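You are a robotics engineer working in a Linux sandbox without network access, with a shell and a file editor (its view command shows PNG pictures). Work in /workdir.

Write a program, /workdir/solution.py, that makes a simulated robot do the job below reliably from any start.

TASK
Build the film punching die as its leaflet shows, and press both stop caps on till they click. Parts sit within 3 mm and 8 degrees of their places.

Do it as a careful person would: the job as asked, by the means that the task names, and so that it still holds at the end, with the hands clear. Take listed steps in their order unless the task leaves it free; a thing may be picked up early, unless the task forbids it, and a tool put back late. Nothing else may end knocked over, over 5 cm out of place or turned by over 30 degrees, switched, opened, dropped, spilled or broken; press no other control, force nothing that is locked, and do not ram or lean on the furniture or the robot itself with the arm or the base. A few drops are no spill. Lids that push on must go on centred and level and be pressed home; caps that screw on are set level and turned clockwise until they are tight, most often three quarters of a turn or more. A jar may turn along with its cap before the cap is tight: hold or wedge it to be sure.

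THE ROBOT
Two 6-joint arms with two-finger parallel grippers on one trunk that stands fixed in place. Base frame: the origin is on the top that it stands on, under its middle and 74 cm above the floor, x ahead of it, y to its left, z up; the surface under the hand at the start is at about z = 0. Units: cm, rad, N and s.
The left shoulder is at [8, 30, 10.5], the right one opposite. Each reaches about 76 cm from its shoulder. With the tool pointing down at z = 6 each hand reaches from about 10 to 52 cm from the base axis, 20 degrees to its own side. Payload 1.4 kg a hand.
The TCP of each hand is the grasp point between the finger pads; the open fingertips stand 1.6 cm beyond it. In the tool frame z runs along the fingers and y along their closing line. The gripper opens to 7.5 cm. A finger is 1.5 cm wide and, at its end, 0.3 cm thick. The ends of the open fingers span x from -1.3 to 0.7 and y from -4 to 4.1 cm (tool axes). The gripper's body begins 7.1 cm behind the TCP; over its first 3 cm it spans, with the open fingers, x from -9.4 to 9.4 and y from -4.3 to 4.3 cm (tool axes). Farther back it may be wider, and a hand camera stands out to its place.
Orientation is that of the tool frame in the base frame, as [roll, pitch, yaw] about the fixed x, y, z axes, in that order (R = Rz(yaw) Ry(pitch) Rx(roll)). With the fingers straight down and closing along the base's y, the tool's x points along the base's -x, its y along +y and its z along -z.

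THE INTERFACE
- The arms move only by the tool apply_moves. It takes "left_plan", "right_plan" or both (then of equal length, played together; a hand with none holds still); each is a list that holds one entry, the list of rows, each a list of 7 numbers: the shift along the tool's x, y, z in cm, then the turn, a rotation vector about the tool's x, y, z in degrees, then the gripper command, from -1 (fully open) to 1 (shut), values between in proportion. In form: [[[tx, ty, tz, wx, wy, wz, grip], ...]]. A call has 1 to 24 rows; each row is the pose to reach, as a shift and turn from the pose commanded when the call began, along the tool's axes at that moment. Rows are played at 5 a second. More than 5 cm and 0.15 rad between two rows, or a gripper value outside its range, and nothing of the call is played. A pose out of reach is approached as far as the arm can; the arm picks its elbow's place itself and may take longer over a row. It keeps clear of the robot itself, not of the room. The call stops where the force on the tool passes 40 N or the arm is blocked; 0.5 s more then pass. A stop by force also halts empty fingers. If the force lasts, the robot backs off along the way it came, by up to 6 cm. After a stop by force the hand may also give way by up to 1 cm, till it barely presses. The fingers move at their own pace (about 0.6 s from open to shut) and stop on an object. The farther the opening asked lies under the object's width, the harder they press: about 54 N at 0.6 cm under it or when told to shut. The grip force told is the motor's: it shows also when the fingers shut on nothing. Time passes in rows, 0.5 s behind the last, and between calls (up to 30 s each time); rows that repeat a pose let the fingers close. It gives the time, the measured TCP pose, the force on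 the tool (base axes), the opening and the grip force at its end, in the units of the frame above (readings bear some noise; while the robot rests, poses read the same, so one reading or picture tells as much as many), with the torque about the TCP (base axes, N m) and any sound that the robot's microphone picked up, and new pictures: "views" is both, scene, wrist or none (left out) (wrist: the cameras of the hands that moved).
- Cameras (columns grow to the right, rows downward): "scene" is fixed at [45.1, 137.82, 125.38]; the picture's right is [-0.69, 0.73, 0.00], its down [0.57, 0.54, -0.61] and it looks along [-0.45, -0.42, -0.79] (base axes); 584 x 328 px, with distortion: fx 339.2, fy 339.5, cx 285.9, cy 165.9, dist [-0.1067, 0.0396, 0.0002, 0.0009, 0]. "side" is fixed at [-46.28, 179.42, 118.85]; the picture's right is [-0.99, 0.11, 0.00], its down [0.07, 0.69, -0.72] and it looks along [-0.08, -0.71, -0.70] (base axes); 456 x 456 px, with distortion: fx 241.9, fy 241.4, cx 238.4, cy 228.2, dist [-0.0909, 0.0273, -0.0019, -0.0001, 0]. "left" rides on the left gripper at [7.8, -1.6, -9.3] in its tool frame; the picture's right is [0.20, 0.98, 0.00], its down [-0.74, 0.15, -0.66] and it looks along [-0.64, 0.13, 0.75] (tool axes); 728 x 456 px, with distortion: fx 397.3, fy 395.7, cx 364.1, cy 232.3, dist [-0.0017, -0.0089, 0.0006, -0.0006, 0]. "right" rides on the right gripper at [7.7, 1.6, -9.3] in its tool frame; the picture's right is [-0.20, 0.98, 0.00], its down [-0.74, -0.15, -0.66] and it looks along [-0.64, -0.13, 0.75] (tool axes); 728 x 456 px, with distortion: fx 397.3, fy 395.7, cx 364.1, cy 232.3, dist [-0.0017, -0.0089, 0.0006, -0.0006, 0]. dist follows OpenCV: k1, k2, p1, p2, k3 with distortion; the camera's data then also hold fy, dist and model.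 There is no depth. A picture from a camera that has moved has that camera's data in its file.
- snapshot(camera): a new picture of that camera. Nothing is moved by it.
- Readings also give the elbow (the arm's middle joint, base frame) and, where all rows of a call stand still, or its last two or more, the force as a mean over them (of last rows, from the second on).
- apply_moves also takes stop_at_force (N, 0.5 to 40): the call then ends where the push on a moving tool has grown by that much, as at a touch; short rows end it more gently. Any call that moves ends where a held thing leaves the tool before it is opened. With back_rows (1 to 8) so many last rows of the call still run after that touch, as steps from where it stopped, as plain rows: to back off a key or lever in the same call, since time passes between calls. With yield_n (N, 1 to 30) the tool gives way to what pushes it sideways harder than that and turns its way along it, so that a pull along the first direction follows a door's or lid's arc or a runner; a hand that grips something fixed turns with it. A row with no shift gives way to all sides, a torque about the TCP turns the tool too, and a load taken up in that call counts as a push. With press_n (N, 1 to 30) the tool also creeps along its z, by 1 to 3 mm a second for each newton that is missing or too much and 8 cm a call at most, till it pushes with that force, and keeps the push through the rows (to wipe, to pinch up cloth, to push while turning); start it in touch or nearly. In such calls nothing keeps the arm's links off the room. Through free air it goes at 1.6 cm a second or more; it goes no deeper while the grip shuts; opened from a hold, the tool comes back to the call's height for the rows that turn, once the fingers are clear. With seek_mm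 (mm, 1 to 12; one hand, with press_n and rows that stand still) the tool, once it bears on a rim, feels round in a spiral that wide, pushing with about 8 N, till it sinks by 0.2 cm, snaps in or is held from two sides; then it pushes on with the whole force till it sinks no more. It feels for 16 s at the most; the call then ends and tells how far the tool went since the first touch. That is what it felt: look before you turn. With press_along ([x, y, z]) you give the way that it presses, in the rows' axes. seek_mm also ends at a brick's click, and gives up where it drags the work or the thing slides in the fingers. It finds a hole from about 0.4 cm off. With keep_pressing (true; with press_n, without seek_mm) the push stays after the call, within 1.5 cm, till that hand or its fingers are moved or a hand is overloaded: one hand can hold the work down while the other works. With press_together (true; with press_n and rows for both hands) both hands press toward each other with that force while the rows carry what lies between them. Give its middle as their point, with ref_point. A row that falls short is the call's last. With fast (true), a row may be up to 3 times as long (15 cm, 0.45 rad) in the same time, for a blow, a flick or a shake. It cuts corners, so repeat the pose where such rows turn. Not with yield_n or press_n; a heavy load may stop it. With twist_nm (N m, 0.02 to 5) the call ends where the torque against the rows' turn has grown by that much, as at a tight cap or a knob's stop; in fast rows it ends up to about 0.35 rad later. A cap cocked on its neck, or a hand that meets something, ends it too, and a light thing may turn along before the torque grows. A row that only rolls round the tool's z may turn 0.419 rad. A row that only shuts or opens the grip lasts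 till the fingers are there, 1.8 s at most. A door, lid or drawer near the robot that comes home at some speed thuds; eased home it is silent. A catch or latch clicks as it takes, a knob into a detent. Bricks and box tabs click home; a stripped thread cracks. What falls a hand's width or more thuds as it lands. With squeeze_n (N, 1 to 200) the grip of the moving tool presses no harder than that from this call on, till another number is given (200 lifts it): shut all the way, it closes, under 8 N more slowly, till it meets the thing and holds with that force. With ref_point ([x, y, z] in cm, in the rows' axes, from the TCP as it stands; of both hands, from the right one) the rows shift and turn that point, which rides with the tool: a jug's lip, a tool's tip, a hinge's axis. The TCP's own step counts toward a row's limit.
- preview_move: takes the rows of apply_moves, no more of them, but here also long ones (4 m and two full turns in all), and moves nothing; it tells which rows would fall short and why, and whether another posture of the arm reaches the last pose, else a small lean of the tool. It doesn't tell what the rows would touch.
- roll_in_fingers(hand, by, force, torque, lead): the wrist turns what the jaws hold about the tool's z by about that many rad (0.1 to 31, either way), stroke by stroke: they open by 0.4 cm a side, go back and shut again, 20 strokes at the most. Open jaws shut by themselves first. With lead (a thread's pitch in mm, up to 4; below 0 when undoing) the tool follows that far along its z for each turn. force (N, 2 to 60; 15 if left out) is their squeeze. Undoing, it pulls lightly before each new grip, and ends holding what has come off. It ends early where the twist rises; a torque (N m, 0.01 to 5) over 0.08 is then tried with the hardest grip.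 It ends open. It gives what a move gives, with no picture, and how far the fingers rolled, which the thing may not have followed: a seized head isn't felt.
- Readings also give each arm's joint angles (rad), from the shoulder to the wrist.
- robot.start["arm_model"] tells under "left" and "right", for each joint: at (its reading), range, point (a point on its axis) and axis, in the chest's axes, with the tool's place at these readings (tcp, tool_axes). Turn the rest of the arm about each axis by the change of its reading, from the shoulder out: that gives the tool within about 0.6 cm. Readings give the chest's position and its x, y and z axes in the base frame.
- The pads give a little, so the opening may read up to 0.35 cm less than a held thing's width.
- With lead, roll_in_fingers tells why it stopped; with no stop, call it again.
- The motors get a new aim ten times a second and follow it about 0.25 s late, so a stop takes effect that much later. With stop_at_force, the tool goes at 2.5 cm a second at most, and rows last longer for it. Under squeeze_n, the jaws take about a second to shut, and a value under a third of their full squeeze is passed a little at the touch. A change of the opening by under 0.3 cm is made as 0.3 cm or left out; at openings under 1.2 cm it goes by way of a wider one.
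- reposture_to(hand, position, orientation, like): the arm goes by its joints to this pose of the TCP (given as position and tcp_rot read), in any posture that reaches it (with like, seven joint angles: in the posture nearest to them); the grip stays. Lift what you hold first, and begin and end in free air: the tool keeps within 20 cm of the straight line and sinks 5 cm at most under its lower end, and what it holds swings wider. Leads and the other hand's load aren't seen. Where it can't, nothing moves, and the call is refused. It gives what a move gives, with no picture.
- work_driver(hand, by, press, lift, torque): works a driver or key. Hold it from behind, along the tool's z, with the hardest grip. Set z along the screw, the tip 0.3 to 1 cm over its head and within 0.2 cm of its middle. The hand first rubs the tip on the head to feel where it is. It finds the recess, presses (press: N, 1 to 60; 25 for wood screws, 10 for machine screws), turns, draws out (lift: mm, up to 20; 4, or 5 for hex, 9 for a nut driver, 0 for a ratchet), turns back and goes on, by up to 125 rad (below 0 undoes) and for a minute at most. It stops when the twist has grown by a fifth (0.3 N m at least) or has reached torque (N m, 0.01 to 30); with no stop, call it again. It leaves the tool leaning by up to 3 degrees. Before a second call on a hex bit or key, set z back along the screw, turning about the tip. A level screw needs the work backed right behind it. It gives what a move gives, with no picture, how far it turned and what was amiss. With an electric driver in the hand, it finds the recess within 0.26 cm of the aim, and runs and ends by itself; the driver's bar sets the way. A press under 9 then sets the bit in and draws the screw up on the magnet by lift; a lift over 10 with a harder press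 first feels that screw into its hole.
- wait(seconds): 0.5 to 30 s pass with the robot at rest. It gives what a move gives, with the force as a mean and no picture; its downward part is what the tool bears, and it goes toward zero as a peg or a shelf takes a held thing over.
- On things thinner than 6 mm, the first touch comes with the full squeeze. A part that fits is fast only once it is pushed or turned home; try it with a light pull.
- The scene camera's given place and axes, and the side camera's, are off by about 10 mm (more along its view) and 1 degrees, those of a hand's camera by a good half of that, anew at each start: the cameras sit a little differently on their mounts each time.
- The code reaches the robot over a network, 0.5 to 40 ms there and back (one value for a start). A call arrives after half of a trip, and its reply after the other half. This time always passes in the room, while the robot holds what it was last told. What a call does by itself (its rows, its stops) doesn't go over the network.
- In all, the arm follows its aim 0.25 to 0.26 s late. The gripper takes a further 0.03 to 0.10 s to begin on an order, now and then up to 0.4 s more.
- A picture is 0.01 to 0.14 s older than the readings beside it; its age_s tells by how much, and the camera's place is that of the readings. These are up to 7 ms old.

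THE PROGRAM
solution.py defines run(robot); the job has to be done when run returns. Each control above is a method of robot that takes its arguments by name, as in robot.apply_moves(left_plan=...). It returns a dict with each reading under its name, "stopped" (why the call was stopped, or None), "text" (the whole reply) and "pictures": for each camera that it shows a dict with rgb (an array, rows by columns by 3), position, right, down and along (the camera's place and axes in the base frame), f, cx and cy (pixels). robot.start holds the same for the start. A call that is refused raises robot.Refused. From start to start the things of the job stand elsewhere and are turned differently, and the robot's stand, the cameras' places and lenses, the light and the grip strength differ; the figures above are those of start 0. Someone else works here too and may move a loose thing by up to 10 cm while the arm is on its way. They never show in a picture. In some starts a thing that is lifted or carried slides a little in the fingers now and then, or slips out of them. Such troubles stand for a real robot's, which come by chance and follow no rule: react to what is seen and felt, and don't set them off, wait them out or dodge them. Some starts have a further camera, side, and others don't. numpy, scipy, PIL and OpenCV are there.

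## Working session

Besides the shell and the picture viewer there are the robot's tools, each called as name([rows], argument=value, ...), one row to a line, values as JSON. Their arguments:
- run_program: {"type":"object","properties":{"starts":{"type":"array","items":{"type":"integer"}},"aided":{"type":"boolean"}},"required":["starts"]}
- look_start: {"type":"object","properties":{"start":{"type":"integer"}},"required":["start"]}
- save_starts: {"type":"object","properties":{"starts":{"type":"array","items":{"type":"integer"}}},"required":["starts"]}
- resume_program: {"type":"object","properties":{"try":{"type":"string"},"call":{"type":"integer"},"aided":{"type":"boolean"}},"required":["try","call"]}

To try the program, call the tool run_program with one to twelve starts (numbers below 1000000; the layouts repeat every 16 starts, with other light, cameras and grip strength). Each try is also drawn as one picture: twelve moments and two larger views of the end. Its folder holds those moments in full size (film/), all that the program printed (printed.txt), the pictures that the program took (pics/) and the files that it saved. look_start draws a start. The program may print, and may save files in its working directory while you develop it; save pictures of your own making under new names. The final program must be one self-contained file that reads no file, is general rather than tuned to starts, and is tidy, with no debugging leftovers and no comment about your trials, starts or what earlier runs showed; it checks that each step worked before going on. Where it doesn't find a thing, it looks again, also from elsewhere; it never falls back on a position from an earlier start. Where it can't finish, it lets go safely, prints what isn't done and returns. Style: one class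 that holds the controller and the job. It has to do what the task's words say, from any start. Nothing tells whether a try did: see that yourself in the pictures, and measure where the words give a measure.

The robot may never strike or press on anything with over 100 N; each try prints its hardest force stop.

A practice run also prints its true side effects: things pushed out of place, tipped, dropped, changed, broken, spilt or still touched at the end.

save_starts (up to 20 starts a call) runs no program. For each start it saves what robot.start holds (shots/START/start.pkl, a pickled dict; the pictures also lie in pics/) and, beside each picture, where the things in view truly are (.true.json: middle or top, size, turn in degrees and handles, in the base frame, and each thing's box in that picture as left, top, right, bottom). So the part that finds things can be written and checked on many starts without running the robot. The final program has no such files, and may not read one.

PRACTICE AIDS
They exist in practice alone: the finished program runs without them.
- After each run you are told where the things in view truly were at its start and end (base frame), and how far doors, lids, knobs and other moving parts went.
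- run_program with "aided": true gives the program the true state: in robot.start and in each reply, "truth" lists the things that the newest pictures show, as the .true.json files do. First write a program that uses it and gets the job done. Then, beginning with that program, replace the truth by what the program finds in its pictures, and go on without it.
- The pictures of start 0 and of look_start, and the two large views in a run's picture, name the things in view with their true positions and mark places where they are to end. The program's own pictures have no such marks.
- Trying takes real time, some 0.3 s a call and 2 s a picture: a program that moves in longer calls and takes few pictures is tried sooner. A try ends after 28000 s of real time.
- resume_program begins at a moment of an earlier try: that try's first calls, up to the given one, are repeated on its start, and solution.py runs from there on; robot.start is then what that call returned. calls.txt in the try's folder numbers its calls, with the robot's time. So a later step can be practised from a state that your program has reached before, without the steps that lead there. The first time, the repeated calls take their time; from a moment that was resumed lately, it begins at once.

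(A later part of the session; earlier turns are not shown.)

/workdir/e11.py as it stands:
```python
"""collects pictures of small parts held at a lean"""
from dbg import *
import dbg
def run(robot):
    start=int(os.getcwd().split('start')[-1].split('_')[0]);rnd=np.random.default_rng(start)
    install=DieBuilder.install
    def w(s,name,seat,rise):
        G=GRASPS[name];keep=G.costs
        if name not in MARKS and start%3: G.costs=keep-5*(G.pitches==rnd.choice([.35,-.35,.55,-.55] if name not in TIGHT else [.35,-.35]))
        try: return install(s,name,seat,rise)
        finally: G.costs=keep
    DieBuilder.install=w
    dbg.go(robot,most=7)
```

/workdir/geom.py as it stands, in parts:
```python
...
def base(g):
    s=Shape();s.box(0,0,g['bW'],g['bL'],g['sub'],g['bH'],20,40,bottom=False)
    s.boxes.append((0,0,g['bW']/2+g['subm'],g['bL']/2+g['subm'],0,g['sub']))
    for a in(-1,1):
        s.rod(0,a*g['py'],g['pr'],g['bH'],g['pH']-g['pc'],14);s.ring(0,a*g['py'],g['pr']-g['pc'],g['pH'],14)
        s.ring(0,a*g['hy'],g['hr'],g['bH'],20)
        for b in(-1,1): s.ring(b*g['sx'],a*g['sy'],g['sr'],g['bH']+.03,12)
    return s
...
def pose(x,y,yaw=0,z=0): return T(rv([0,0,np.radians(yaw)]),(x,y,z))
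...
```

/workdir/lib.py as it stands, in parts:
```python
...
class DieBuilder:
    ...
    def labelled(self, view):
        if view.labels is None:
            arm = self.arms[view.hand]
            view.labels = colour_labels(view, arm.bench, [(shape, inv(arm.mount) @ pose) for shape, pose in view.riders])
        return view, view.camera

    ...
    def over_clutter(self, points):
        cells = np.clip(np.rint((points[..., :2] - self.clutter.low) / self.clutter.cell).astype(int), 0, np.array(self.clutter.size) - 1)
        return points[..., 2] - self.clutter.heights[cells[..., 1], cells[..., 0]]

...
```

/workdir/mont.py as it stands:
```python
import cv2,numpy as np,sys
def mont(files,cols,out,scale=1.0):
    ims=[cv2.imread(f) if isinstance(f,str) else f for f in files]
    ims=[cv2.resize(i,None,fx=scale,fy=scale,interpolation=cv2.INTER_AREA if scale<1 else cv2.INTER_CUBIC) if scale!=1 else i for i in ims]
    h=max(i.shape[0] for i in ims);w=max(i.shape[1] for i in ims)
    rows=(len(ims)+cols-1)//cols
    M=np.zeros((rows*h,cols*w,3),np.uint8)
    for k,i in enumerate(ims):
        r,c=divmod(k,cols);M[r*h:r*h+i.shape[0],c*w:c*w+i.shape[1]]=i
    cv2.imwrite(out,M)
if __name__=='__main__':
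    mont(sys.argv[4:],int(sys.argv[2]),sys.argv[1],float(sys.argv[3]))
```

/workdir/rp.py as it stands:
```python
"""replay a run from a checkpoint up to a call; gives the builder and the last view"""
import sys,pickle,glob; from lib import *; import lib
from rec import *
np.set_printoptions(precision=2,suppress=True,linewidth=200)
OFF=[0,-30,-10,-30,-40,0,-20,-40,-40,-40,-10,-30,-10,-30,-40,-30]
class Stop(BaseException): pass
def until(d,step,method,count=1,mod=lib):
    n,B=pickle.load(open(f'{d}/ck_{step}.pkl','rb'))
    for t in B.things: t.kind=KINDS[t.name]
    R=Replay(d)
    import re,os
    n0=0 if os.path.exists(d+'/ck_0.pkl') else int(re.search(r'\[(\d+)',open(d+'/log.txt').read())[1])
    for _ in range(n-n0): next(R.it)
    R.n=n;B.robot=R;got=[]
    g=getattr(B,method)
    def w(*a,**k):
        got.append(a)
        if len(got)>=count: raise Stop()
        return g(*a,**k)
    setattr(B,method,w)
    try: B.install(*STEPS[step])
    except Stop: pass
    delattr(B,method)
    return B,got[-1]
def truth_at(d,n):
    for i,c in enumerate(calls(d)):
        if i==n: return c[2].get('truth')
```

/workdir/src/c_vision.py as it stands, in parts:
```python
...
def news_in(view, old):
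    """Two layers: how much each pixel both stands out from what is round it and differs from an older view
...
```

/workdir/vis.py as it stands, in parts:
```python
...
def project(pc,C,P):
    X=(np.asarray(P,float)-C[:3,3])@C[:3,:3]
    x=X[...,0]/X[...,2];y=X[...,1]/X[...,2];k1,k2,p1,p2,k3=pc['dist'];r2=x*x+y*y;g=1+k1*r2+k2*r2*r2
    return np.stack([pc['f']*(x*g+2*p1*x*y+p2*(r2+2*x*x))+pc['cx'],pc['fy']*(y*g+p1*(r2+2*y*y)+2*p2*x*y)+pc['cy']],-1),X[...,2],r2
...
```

```bash
cd /workdir && cat > t48.py <<'EOF'
from rp import *
from mont import mont
d='runs/054_start337'
B,(views,)=until(d,0,'find_changes',2)
ims=[]
for p in np.array([(25.2,41.4,.4),(22.1,38.7,.4)])+(0,0,0):
    off=B.base.pose[:2,3]-(27.5,10.5);p=p+np.r_[off,0];print(p,'over clutter',B.over_clutter(p*(1,1,0)))
    for v in views:
        px,ok=project(v,v.camera,p[None])
        if ok[0] and v.older:
            x,y=px[0].astype(int);N=news_in(B.labelled(v)[0],B.labelled(v.older)[0])
            sl=np.s_[max(y-40,0):y+40,max(x-40,0):x+40]
            print(v.hand,x,y,N[sl][...,0].sum().round(),N[y,x,1])
            im=np.zeros((80,160,3),'u1');c=v.rgb[sl].clip(0,255)[...,::-1];im[:c.shape[0],:c.shape[1]]=c;im[:c.shape[0],80:80+c.shape[1],:2]=255*N[sl]*(1,.3);ims.append(cv2.resize(im,None,fx=2,fy=2))
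mont(ims,4,'v/a.png',1)
EOF
python3 t48.py 2>&1 | tail -20
```

```text
    try: B.install(*STEPS[step])
         ~~~~~~~~~^^^^^^^^^^^^^^
  File "/workdir/lib.py", line 1904, in install
    self.seat(plan, seat, rise)
    ~~~~~~~~~^^^^^^^^^^^^^^^^^^
  File "/workdir/lib.py", line 1796, in seat
    self.come_down(arm, self.base.pose @ seat @ inv(arm.hold), rise + 1.2)
    ~~~~~~~~~~~~~~^^^^^^^^^^^^^^^^^^^^^^^^^^^^^^^^^^^^^^^^^^^^^^^^^^^^^^^^
  File "/workdir/lib.py", line 975, in come_down
    self.move(arm, shift(z=rise) @ tool)
    ~~~~~~~~~^^^^^^^^^^^^^^^^^^^^^^^^^^^
  File "/workdir/lib.py", line 908, in move
    return self.play(arm, self.line(arm, arm.aim, aim, step) + [aim], **options)
           ~~~~~~~~~^^^^^^^^^^^^^^^^^^^^^^^^^^^^^^^^^^^^^^^^^^^^^^^^^^^^^^^^^^^^
  File "/workdir/lib.py", line 869, in play
    self.read(self.robot.apply_moves(**self.rows(arm, part, arm.grip), views="none", **options))
              ~~~~~~~~~~~~~~~~~~~~~~^^^^^^^^^^^^^^^^^^^^^^^^^^^^^^^^^^^^^^^^^^^^^^^^^^^^^^^^^^^
  File "/workdir/rec.py", line 31, in call
    raise End(f'call {s.n}: {name} asked, {c[0]} recorded')
rec.End: call 47: apply_moves asked, snapshot recorded
```

View /workdir/v/a.png

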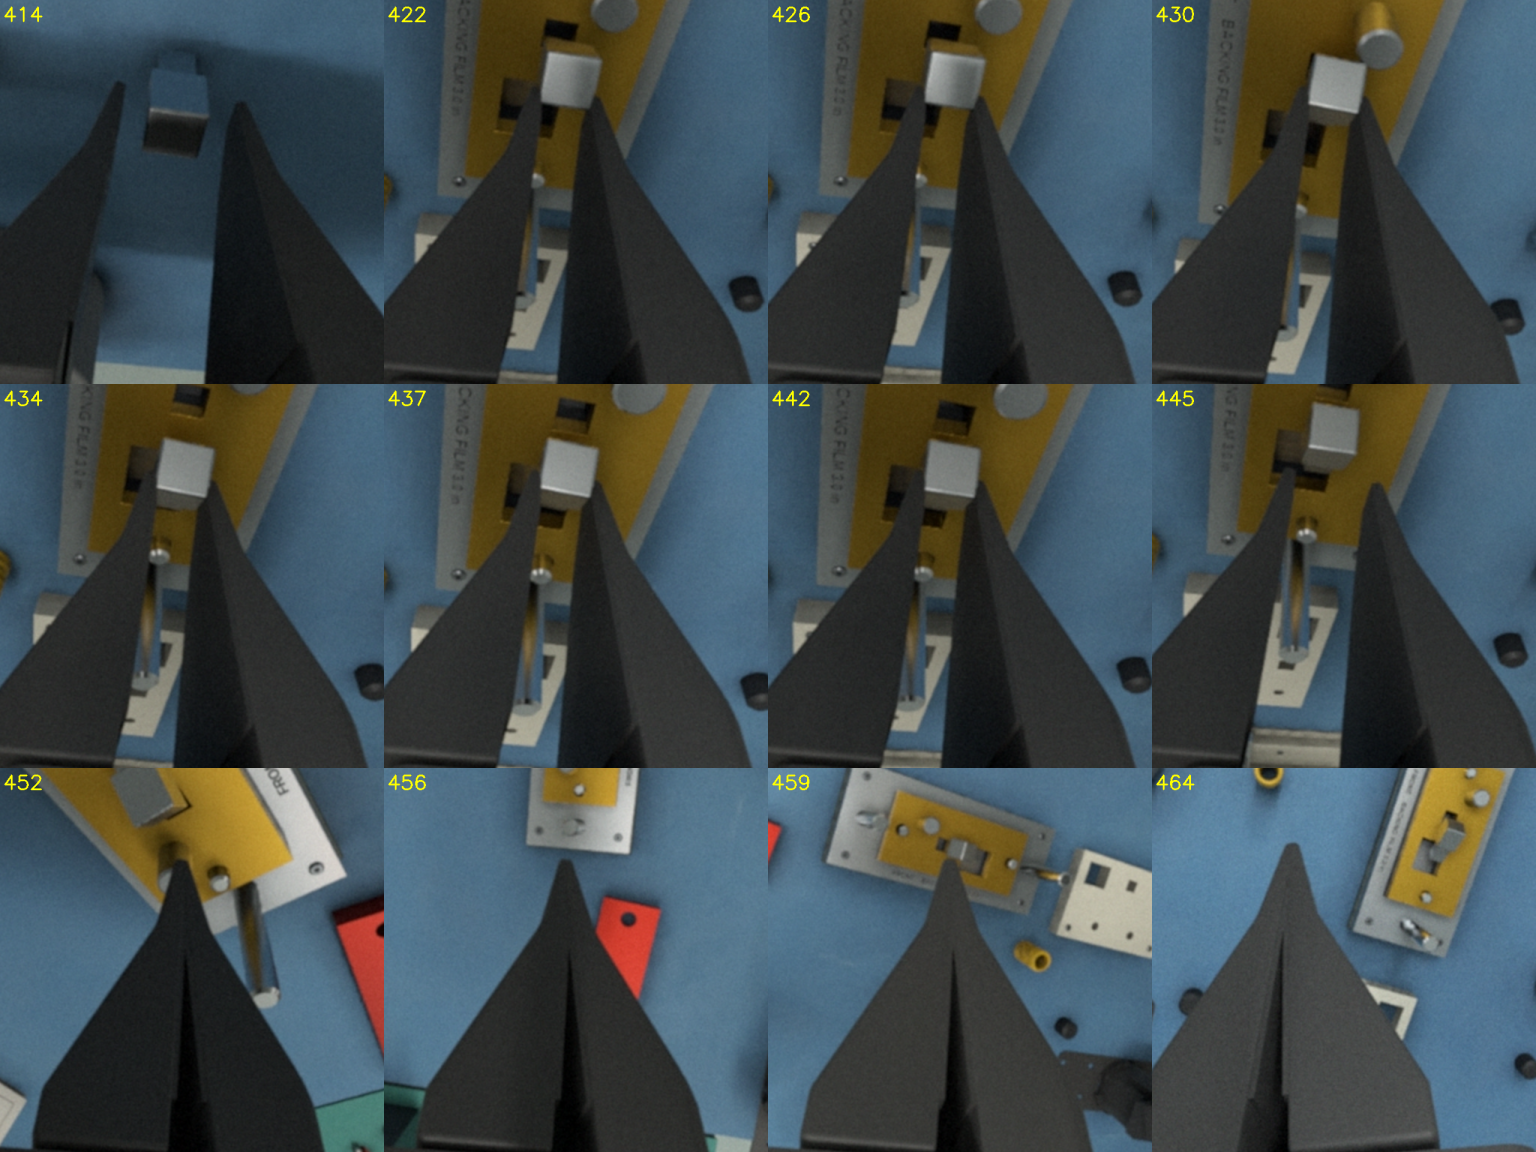

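```bash
cd /workdir; cat solution.py | head; ls; wc -l src/*.py
```

```text
import sys; sys.path.insert(0,"/workdir")
from e11 import run
__pycache__
ba.py
ba2.py
ba3.py
build.py
cal.py
crop.py
dbg.py
dd.py
dev.py
dv.py
e1.py
e10.py
e11.py
e2.py
e3.py
e4.py
e5.py
e6.py
e7.py
e8.py
e9.py
ed.py
edge.py
edit1.py
edit2.py
edit3.py
edit4.py
fallback1.py
fallback2.py
g1.pkl
g2.pkl
geom.py
kfit.py
kin.py
lg
lib.py
mont.py
o0.txt
o1.txt
offers0.pkl
offers1.pkl
pics
poses9.pkl
raw.py
rec.py
replay.py
rp.py
runs
shots
show.py
slides.py
sm.py
solution.py
src
src_old1
src_old10
src_old11
src_old2
src_old3
src_old4
src_old5
src_old6
src_old7
src_old8
src_old9
start0
stub.py
t.py
t10.py
t11.py
t12.py
t13.py
t14.py
t15.py
t16.py
t17.py
t18.py
t19.py
t2.py
t20.py
t21.py
t22.py
t23.py
t24.py
t25.py
t26.py
t27.py
t28.py
t29.py
t3.py
t30.py
t31.py
t32.py
t33.py
t34.py
t35.py
t36.py
t4.py
t40.py
t41.py
t42.py
t43.py
t44.py
t45.py
t46.py
t47.py
t48.py
t5.py
t6.py
t7.py
t8.py
t9.py
tools_list.py
tplan.py
truth.pkl
v
vis.py
    67 src/a_head.py
   296 src/b_shapes.py
   208 src/c_vision.py
   133 src/d_arm.py
    70 src/d_grasps.py
   402 src/e_control.py
   288 src/f_plan.py
   469 src/g_job.py
  1933 total
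```

```bash
cd /workdir; cat src/g_job.py
```

```text
    # ------------------------------------------------------------ following the parts by sight

    def learn(self, arm):
        """A picture that also improves the calibration."""
        view = self.look(arm)
        self.measure_marks(view, 1.7)
        self.recalibrate()
        self.settle_view(view)
        return view

    def sharpen(self, view, thing, spread):
        """Fits a standing thing, or what it stands on, anew to a picture. False if it is not there.
        A small part does not show how far away it is, so it keeps its height; a hidden one keeps its place."""
        seen = thing.on or thing
        group = [t for t in self.things if t is seen or t.on is seen]
        movers = [t for t in group if t is seen or t.name in MARKS]
        large = seen.name in MARKS
        tilt = 0.04 * spread if large else 0.002
        turn = spread / (2 + norm(seen.kind.outline).max()) if seen.kind.turns else 1e-4
        spreads = np.array([spread, spread, spread if large or spread > 0.1 else 0.02, tilt, tilt, turn])
        best = None
        for x, y in spread * np.vstack([(0, 0), circle(0, 0, 1.2, 6), circle(0, 0, 2.4, 10)]):
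            start = shift(x, y)
            found = fit([self.sight(view, [(t.kind.shape, start @ t.pose) for t in movers], movers)], start @ seen.pose, spreads)
            if best is None and not large and found.count < 22:
                return True
            found.share *= min(1, found.count / 50) if large and spread >= 0.3 else 1
            if best is None or found.share > best.share + 0.06:
                best, move = found, found.move @ start
            if best.share > max(GOOD_FIT, least_fit(seen) + 0.1) or spread < 0.3:
                break
        if best.share < least_fit(seen):
            return False
        height = seen.pose[2, 3]
        for member in group:
            member.pose = move @ member.pose
        if not large:
            self.slide_to(view, seen, height)
        return True

    @staticmethod
    def slide_to(view, thing, height):
        """Shifts a thing along the line of sight to a height."""
        ray = carry(thing.pose, UP * thing.kind.top) - view.camera[:3, 3]
        thing.pose = shift(*ray * (height - thing.pose[2, 3]) / ray[2]) @ thing.pose

    def see_hold(self, view):
        """Fits the held part to a picture, also where it has slid in the fingers; False if it does not fit. A small part
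        does not show how far away it is, so it is only shifted across the line of sight; nor does a block show its lean."""
        arm = self.arms[view.hand]
        shape, pads = arm.held.kind.shape, UP * (TOUCH - 0.8)
        ray = pads - arm.mount[:3, 3]
        along = view.tool @ frame((0, np.arctan2(ray[0], ray[2]), 0), pads)
        sights = [self.sight(view, [(shape, view.tool @ arm.taken)], [arm.held])]
        depth = 0.7 if arm.held.name in MARKS else 0.002
        best = near = fit(sights, along, np.array([0.06, 0.05, 0.06 * depth, 0.002, 0.002, 0.002]))
        for slide, swing in ((0.3, 0.03), (0.6, 0.08)):
            if best.share < 0.85:
                found = fit(sights, along, np.array([slide, 0.05, slide * depth, 0.002, 0.002 if arm.held.name in BLOCKS else swing, 0.002]))
                best = found if found.share > best.share + 0.1 + abs(found.x[4]) else best
        if best.share < max(least_fit(arm.held), FAIR_FIT):
            return False
        arm.hold = inv(view.tool) @ best.move @ view.tool @ arm.taken
        arm.taken = arm.taken if best is near else arm.hold
        view.riders[1] = (shape, arm.hold)
        return True

    def offset(self, view, goal, spread=0.1):
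        """How far a picture shows the held part from a goal on the base."""
        arm = self.arms[view.hand]
        if not self.see_hold(view) and arm.held.name in MARKS:
            raise Setback(f"the {arm.held.name} has shifted in the fingers")
        if not self.sharpen(view, self.base, spread):
            self.sharpen(view, self.base, 0.5)
        return twist(inv(self.base.pose @ goal) @ view.tool @ arm.hold)[:3]

    def hover(self, place, height, thing=None, allowed=True, step=None):
        """Brings a hand to a height over a place; over a thing, shut, with room to go on down to it and
        sideways by a step. Gives the plan, if an arm gets there."""
        rise, slack = (height - 0.2, -HOVERS.widths[0] / 2) if thing else (0.2, 0.7)
        looks = []
        for arm in self.arms.values():
            looks.append(self.rate(arm, thing, HOVERS, shift(*place + (height - rise) * UP), rise, slack, place + 0.5 * UP, allowed, 5))
            if step is not None:
                looks[-1].costs += self.rate(arm, thing, HOVERS, shift(*place + step + 0.2 * UP), rise, slack, place, allowed, 0).costs
        plan = self.best_pair(list(zip(looks, looks)))
        if plan:
            plan.arm.grip = grip_for(plan.pick.openings[plan.grasp])
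            self.come_down(plan.arm, plan.pick.tools[plan.grasp], rise)
        return plan

    def has_colour(self, view, kind, pose):
        """Whether a view shows a part's colour at a pose. Steel may mirror any."""
        inner = carry(pose, (kind.shape.corners + kind.shape.corners.mean(0)) / 2)
        labels = sample(self.labelled(view)[0].labels, project(view, view.camera, inner)[0][None], cv2.INTER_NEAREST)
        return kind.colour == "pale" or np.sum(labels == COLOURS.index(kind.colour) + 1) > 0.4 * np.sum(labels > 0)

    def identify(self, name, place):
        """Looks from close by whether a small part is at a place, and which way up. It might also be
        another part that somebody has stood there. True if it is the one sought."""
        plan, offers = self.hover(place, OVER_PARTS), [(0.68, None, None)]
        if plan:
            view = self.learn(plan.arm)
            self.go_up(plan.arm)
            for rest, kind in KINDS.items():
                if kind.part == name or not kind.then and rest not in MARKS:
                    yaws = np.arange(0, 2 * np.pi / kind.turns, np.pi / 6) if kind.turns else [0]
                    spread, favour = (0.5, 0.5, 0.1, 0.003, 0.003, 0.25 if kind.turns else 1e-3), 0.1 * (kind.part == name) + 0.04 * (rest == name)
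                    fits = [self.fit_thing(view, rest, shift(*place) @ flat(x, y, yaw), spread) for yaw in yaws for x, y in [(0, 0), *circle(0, 0, 0.9, 5)]]
                    offers += [(found.share * min(1, found.count / 50) + favour, rest, found.pose) for found in fits
                               if self.has_colour(view, kind, found.pose) and self.clearance(np.array([(*found.pose[:2, 3], place[2] + 0.5)]), None) > 0.2]
        _, rest, pose = max(offers, key=lambda offer: offer[0])
        if not rest or KINDS[rest].part != name:
            self.blanks.append(place[:2])
            return False
        self.add_thing(rest, flat(*pose[:2, 3], yaw_of(pose), place[2]))
        return True

    def height_over_seat(self, view, thing):
        """How far over its seat a picture shows a part that has been let go; None if it is not in its guide."""
        thing.state, thing.on, thing.mark = "placed", None, None
        self.sharpen(view, self.base, 0.2)
        tilt = 0.02 if thing.name in MARKS else 0.003
        fits = {z: self.fit_thing(view, thing.name, self.base.pose @ thing.seat @ shift(z=z), (0.03, 0.03, 0.3, tilt, tilt, 0.01), [thing]) for z in (0, 0.7)}
        z = max(fits, key=lambda z: fits[z].share - z / 15)
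        if fits[z].share < least_fit(thing) and not self.clicked:
            thing.state = "loose" if thing.name in MARKS and self.sharpen(view, thing, 0.6) else "lost"
            return None
        thing.state, thing.on, thing.pose = "seated", self.base, self.base.pose @ thing.seat
        return z + fits[z].x[2]

    # ------------------------------------------------------------ picking up and setting down

    def pick(self, thing, plan):
        arm, grasps = plan.arm, GRASPS[thing.name]
        grasp, width = grasps.poses[plan.grasp], grasps.widths[plan.grasp]

        def tips_at(height):
            return thing.pose @ shift(z=height - grasps.height) @ grasp

        def follow(view, spread):
            if not any(self.sharpen(view, thing, wide) for wide in sorted({spread, 0.6})):
                thing.state = "lost"
                raise Setback(f"the {thing.name} is not where it was seen")
            return view

        arm.grip = grip_for(width + 1.6)
        self.come_down(arm, plan.pick.tools[plan.grasp], plan.pick.rises[plan.grasp])
        follow(self.learn(arm), 0.6)
        self.settle(arm, tips_at(thing.kind.tall + 0.5), 0.15, 2)
        view = follow(self.look(arm), 0.2)
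        if plan.pick.feels[plan.grasp]:
            self.settle(arm, tips_at(1.0), 0.15, 2)
            touched = self.press(arm, tips_at(0), 9)
            error = self.tool(arm)[2, 3] - tips_at(0)[2, 3]
            if touched and error > 1.5:
                raise Setback(f"the fingers do not get down beside the {thing.name}")
            self.slide_to(view, thing, thing.pose[2, 3] + error * touched)
            self.lift(arm, grasps.height)
        self.settle(arm, tips_at(grasps.height))
        follow(self.look(arm), 0.1)
        off = twist(inv(self.tool(arm)) @ thing.pose @ grasp)
        self.open_to(arm, 0, squeeze_n=grasps.squeeze)
        if not -0.45 < arm.opening - width < 0.15:
            self.open_to(arm, width + 1.6)
            thing.state = "lost"
            raise Setback(f"the fingers did not get hold of the {thing.name}")
        # The pads square a part up and centre it; only its place and pitch between them stay as they were.
        arm.hold = arm.taken = frame((0, off[4], 0), (off[0], 0, off[2])) @ inv(grasp)
        arm.held, arm.grasp, arm.width = thing, plan.grasp, arm.opening
        thing.state, thing.on = "held", None
        if thing.name not in UPTURNED:
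            self.lift(arm, plan.pick.rises[plan.grasp])

    def let_go(self, arm, slack):
        thing, arm.held = arm.held, None
        thing.state, thing.pose = "lost", self.tool(arm) @ arm.hold
        self.open_to(arm, GRASPS[thing.name].widths[arm.grasp] + 2 * slack)
        return thing

    @staticmethod
    def regard(plan):
        """Regards the held part as lying in the fingers by the grasp that it is to be laid down with, which is alike."""
        arm, poses = plan.arm, GRASPS[plan.arm.held.name].poses
        turn = poses[arm.grasp] @ inv(poses[plan.regrasp])
        arm.hold, arm.taken, arm.grasp = arm.hold @ turn, arm.taken @ turn, plan.regrasp

    def set_down(self, plan):
        """Sets the held part on the bench, at the planned spot. A slim one would topple if it were let go under strain."""
        arm, goal, then = plan.arm, plan.place.spot, plan.place.then
        self.regard(plan)
        self.come_down(arm, goal @ inv(arm.hold), OVER_PARTS)
        self.see_hold(self.learn(arm))
        tool = goal @ inv(arm.hold)
        self.settle(arm, shift(z=2.0) @ tool, 0.15, 2)
        self.press(arm, tool, 8, 1.4)
        self.settle(arm, frame(tool[:3, :3], self.tool(arm)[:3, 3] + 0.1 * UP))
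        thing = self.let_go(arm, 0.7)
        pose = thing.pose @ thing.kind.own @ inv(KINDS[then].own)
        thing.pose = flat(*pose[:2, 3], yaw_of(pose))
        self.go_up(arm, OVER_PARTS - 0.15)
        if then == thing.name:
            thing.state, thing.mark, thing.set_down = "loose", Bag(pose=thing.pose), True
        else:
            self.identify(thing.kind.part, thing.pose[:3, 3])

    def turn_over(self, plan):
        """Turns over a plate that is held by one end in a light grip, in which it can swing. It is raised till
        it nearly stands, carried back by its length, and laid down over its lower end into its old place."""
        arm, pose, start = plan.arm, plan.arm.held.pose, self.tool(plan.arm)
        way, length = pose[:3, 0] * np.sign((pose - start)[:3, 3] @ pose[:3, 0]), np.ptp(arm.held.kind.outline[:, 0])
        radius = length / 2 + PLATE_END
        stages = [(0, angle, 0) for angle in range(10, 81, 10)] + [(0, 80, 1.5), (length, 80, 1.5)] + [(length, angle, 0) for angle in range(80, 171, 10)]
        for back, angle, rise in stages:
            ahead, up = radius * (1 - np.cos(angle * DEG)) - back, (radius - 0.4) * np.sin(angle * DEG) + rise
            self.move(arm, shift(*ahead * way + up * UP) @ start, stop_at_force=22)
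        self.let_go(arm, 0.7).pose = pose
        self.go_up(arm, OVER_PARTS)

    def drag(self, thing):
        """Shifts a part that no grasp reaches out into the open with the shut fingertips. A pillar's hole takes only their front
        corner, which holds across the fingers; a small part is pushed by any side of them that is steep. True if it tried."""
        def tool():
            return shift(*carry(thing.pose, point)) @ HOVERS.poses[plan.grasp]

        for step in self.ways_out(thing):
            ahead, across, _ = (unit(step) @ HOVERS.poses[:, :3, :3]).T
            sideways, raised = np.abs(across) > 0.8, HOVERS.pitches > 0.5
            allowed = sideways & raised if thing.name == "top plate" else (HOVERS.leans < 0.6) & (sideways | raised | (ahead > 0.8) | (thing.name in MARKS))
            for point in sorted(self.drag_points(thing, step), key=lambda point: -self.clearance(carry(thing.pose, [point]), thing)):
                plan = self.hover(carry(thing.pose, point), OVER_PARTS, thing, allowed, step)
                if not plan:
                    continue
                if self.sharpen(self.learn(plan.arm), thing, 0.6):
                    self.settle(plan.arm, shift(z=0.8) @ tool(), 0.15, 2)
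                    self.sharpen(self.look(plan.arm), thing, 0.2)
                    self.settle(plan.arm, shift(z=0.4) @ tool())
                    self.slide(plan.arm, step + unit(step))
                thing.state = "lost"
                self.go_up(plan.arm, OVER_PARTS)
                return True
        return False

    # ------------------------------------------------------------ seating

    def enter(self, arm, goal, rise):
        """Brings the held part into its guide. Each time that it lands on the rim tells something about
        the error of the pictures, most of which lies along the line of sight; the next try allows for it."""
        def tool_at(error, height):
            return self.base.pose @ goal @ shift(*error + UP * height) @ inv(arm.hold)

        name, ray = arm.held.name, unit(carry(inv(arm.hold), arm.mount[:3, 3]))
        causes = np.vstack([0.04 * np.eye(3), 0.09 * ray, 0.05 * unit(ray * (1, 1, 0))])
        errors = (self.random.standard_normal((900, 5)) * self.random.choice((1, 1, 3), (900, 5))) @ causes
        errors = np.vstack([errors, -errors]) * {"die plate": 0.5, "guide plate": 0.5, "top plate": 1.5}.get(name, 1)
        weights, alike, slips = np.ones(len(errors)), caught(errors[:, None] - errors), 0
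        for tap in range(TAPS):
            error = np.average(errors, 0, weights * alike[(alike @ weights).argmax()])
            for height in (0.6, 0.3, 0.3):
                self.settle(arm, tool_at(error, rise + height), 0.05)
                off = self.offset(self.look(arm), goal) - error
                if norm(off[:2]) < 0.08 and off[2] < rise + 0.45:
                    break
            self.press(arm, tool_at(error, rise - 0.1), 10)
            off = self.offset(self.look(arm), goal)
            if 0.1 < rise - (off - error)[2] < 0.6:
                self.press(arm, shift(z=-0.6) @ self.tool(arm), GRASPS[name].push + min(3 * tap, 12) * (name in TIGHT))
                off = self.offset(self.look(arm), goal)
            sunk = rise - (off - error)[2] > 0.6
            if self.clicked or sunk and norm((off - error)[:2]) < 0.6:
                return off[2]
            if sunk:
                self.lift(arm, rise - off[2])
                slips += 1
            if slips > 2:
                break
            below = rise - (off - errors)[:, 2]
            weights *= (1 - 0.8 * caught(off - errors)) * (0.03 + np.exp(-0.5 * np.square((below - 0.04) / 0.09)))
            self.lift(arm, 0.4)
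        raise Setback(f"the {name} does not go in")

    def tamp(self, thing, rise):
        """Has a second look at a part that may not be home, and presses it down with the shut fingertips.
        Gives the heights over its seat that the pictures show."""
        def top():
            return carry(self.base.pose @ thing.seat, UP * thing.kind.tall)

        forces = (25, MOST_FORCE, MOST_FORCE) if thing.name in TIGHT else () if thing.name == "spring" else (12, 20)
        clear = np.clip(rise + 0.8, 2.5, 4)
        plan = self.hover(top(), clear, thing, HOVERS.leans == 0) if forces else self.hover(top(), clear)
        if not plan:
            return []
        arm = plan.arm
        heights = [self.height_over_seat(self.learn(arm), thing)]
        for force in forces:
            if thing.state != "seated" or len(heights) > 1 and self.is_home(thing, heights[-1]):
                break
            tool = shift(*top()) @ HOVERS.poses[plan.grasp]
            self.settle(arm, shift(z=max(heights[-1], 0) + 0.7) @ tool)
            self.press(arm, tool, force)
            self.lift(arm, clear)
            heights.append(self.height_over_seat(self.learn(arm), thing))
        self.go_up(arm, 1.0)
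        return heights

    def push_home(self, arm, goal, rise):
        """Takes the held part into its guide and down it, harder each time while a tight one is not home. True once it is."""
        thing, push = arm.held, GRASPS[arm.held.name].push
        if self.enter(arm, goal, rise) > 1.5 and not self.clicked:
            self.move(arm, self.base.pose @ goal @ shift(z=0.7) @ inv(arm.hold), 0.4, stop_at_force=15)
        for force in (push, 30, MOST_FORCE) if thing.name in TIGHT else (push,):
            self.press(arm, self.base.pose @ goal @ inv(arm.hold), force)
            off = self.offset(self.look(arm), goal)
            if self.is_home(thing, off[2]):
                break
        if not self.clicked and (norm(off[:2]) > 0.7 or off[2] > min(rise - 0.4, 1.0)):
            self.lift(arm, max(rise - off[2], 0) + 0.5)
            raise Setback(f"the {thing.name} is not in its guide")
        return self.is_home(thing, off[2])

    def is_home(self, thing, height):
        """The springs and the top plate settle by their weight, and the caps only click once they have."""
        return self.clicked if thing.name == "cap" else height < (0.7 if thing.name in ("spring", "top plate") else 0.25)

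    def seat(self, plan, seat, rise):
        """Puts the held part on its seat, and sees (for a cap: hears) that it is home."""
        arm, thing = plan.arm, plan.arm.held
        self.regard(plan)
        thing.seat, self.clicked, pushed = seat, False, False
        try:
            self.come_down(arm, self.base.pose @ seat @ inv(arm.hold), rise + 1.2)
            # The top plate hides so much of the base that the calibration is the better guide.
            self.offset(self.learn(arm), seat, 0.15 if thing.name == "top plate" else 0.3)
            pushed = self.push_home(arm, seat, rise)
            self.let_go(arm, 0.35)
        except Setback as setback:
            # A part that slips out over its seat may well have fallen into its guide.
            if arm.held or norm(thing.pose[:2, 3] - (self.base.pose @ seat)[:2, 3]) > 2:
                raise
            print(f"Checking the seat: {setback}.")
            self.open_to(arm, GRASPS[thing.name].widths[arm.grasp] + 0.7)
        self.lift(arm, max(thing.kind.top + 0.6 - GRASPS[thing.name].height, 1.5))
        heights = [self.height_over_seat(self.look(arm), thing)]
        self.go_up(arm, rise)
        if thing.state == "lost" or thing.state == "seated" and not (pushed and self.is_home(thing, heights[0])):
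            heights += self.tamp(thing, rise)
        if thing.state != "seated":
            raise Setback(f"the {thing.name} is not on its seat")
        height = min(height for height in heights if height is not None)
        if not self.is_home(thing, height - 0.2):
            thing.state, thing.pose = "loose", shift(z=height) @ thing.pose
            raise Setback(f"the {thing.name} is not home")

    # ------------------------------------------------------------ the job

    def take_stock(self):
        for veer in (0, 0.25, 0.12):
            views = self.survey(veer)
            if self.named("base") and self.named("rack"):
                break
        else:
            raise Setback("the die's base or the dowel rack is nowhere to be seen")
        self.base, self.rack = self.named("base")[0], self.named("rack")[0]
        for x, y in RACK_DOWELS:
            self.add_thing("dowel", self.rack.pose @ shift(x, y)).on = self.rack
        self.find_parts(views)
        self.map_clutter(views)

    def search(self, name, effort):
        """Looks for a part: first from the stations that best see where it last was, then from all, at times shifted."""
        stations = [(arm, station) for arm in self.arms.values() for station in arm.stations]
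        lost = self.named(name, "lost")
        if lost and not effort:
            points = np.c_[np.vstack([circle(*lost[-1].pose[:2, 3], radius) for radius in (3, 8)]), np.ones(32)]

            def worth(pair):
                arm, station = pair
                tool = true_tool(arm, overhead(*station))
                seen = in_sight(arm.view, tool @ arm.mount, points, [(hand_shape(7.5), tool)])
                return (seen / norm(points - (tool @ arm.mount)[:3, 3]) ** 2).sum()

            best = sorted(map(worth, stations))[-4]
            stations = [pair for pair in stations if worth(pair) >= best]
        views = []
        for arm in self.arms.values():
            headings = [heading for _, heading in arm.stations]
            views += self.sweep(arm, [(side, min(max(heading + VEERS[effort], min(headings)), max(headings)))
                                      for owner, (side, heading) in stations if owner is arm], False)
        if name not in MARKS and any(self.identify(name, place) for place in self.find_changes(views)[:3]):
            return
        self.find_parts(views, 0.04 * effort)
        # A dowel that was lost at its hole in the rack, and shows nowhere else, is still in there.
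        for thing, (x, y) in product(lost if name == "dowel" and effort else (), RACK_DOWELS):
            hole = self.rack.pose @ shift(x, y)
            if self.missing(name) and norm(hole[:2, 3] - thing.pose[:2, 3]) < 0.8:
                self.add_thing(name, hole).on = self.rack

    def put_aside(self, arm):
        """Stands the held part on a free spot, to be taken anew."""
        thing = arm.held
        pick = Bag(arm=arm, costs=np.where(np.arange(len(GRASPS[thing.name].poses)) == arm.grasp, 0, np.inf), tried={arm.grasp})
        plan = self.best_pair([(pick, self.rate_spot(arm, thing, spot)) for spot in self.free_spots(thing)])
        if not plan:
            raise Setback(f"there is no room to set the {thing.name} down")
        self.set_down(plan)

    def free_hand(self, arm):
        self.go_up(arm, 3.0)
        if arm.held:
            self.put_aside(arm)

    def install(self, name, seat, rise):
        """Does one step of the leaflet. True once the part is seen on its seat."""
        searches, self.whim, self.blanks, self.clicked = 0, 0.0, [], False
        for _ in range(ROUNDS):
            thing = None
            try:
                for arm in self.arms.values():
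                    self.free_hand(arm)
                while not self.named(name, "loose") and searches < len(VEERS):
                    searches += 1
                    self.search(name, searches - 1)
                if not self.named(name, "loose"):
                    print(f"The {name} is nowhere to be seen.")
                    break
                place = self.base.pose @ seat
                thing = min(self.named(name, "loose"), key=lambda t: norm(t.pose[:2, 3] - place[:2, 3]))
                plan = self.plan(thing, place, rise)
                if not plan:
                    searches = 0 if self.drag(thing) else searches
                    raise Setback(f"no grasp reaches the {thing.name}")
                self.pick(thing, plan)
                searches, thing = 0, None
                if plan.arm.held.name in UPTURNED:
                    self.turn_over(plan)
                elif plan.place.spot is not None:
                    self.set_down(plan)
                else:
                    self.seat(plan, seat, rise)
                    return True
            except Setback as setback:
                print(f"Trying again: {setback}.")
                self.whim = min(self.whim + 0.5, 3)
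                if thing:
                    thing.troubles += 1
                    thing.state = "lost" if thing.state == "loose" and thing.troubles > 1 else thing.state
                    self.blanks += [thing.pose[:2, 3]] * (thing.state == "lost")
        return False

    def build(self):
        todo = list(STEPS)
        try:
            self.take_stock()
            while todo and self.install(*todo[0]):
                todo.pop(0)
        except (Setback, self.robot.Refused) as trouble:
            print(f"Giving up: {trouble}.")
        for arm in self.arms.values():
            try:
                self.free_hand(arm)
                self.play(arm, self.swing(arm, arm.aim, HOME))
            except (Setback, self.robot.Refused) as trouble:
                print(f"The {arm.hand} arm stays where it is: {trouble}.")
        print("Not done: " + ", ".join(name for name, _, _ in todo) if todo else "The die is built and both caps have clicked.")


def run(robot):
    DieBuilder(robot).build()
```

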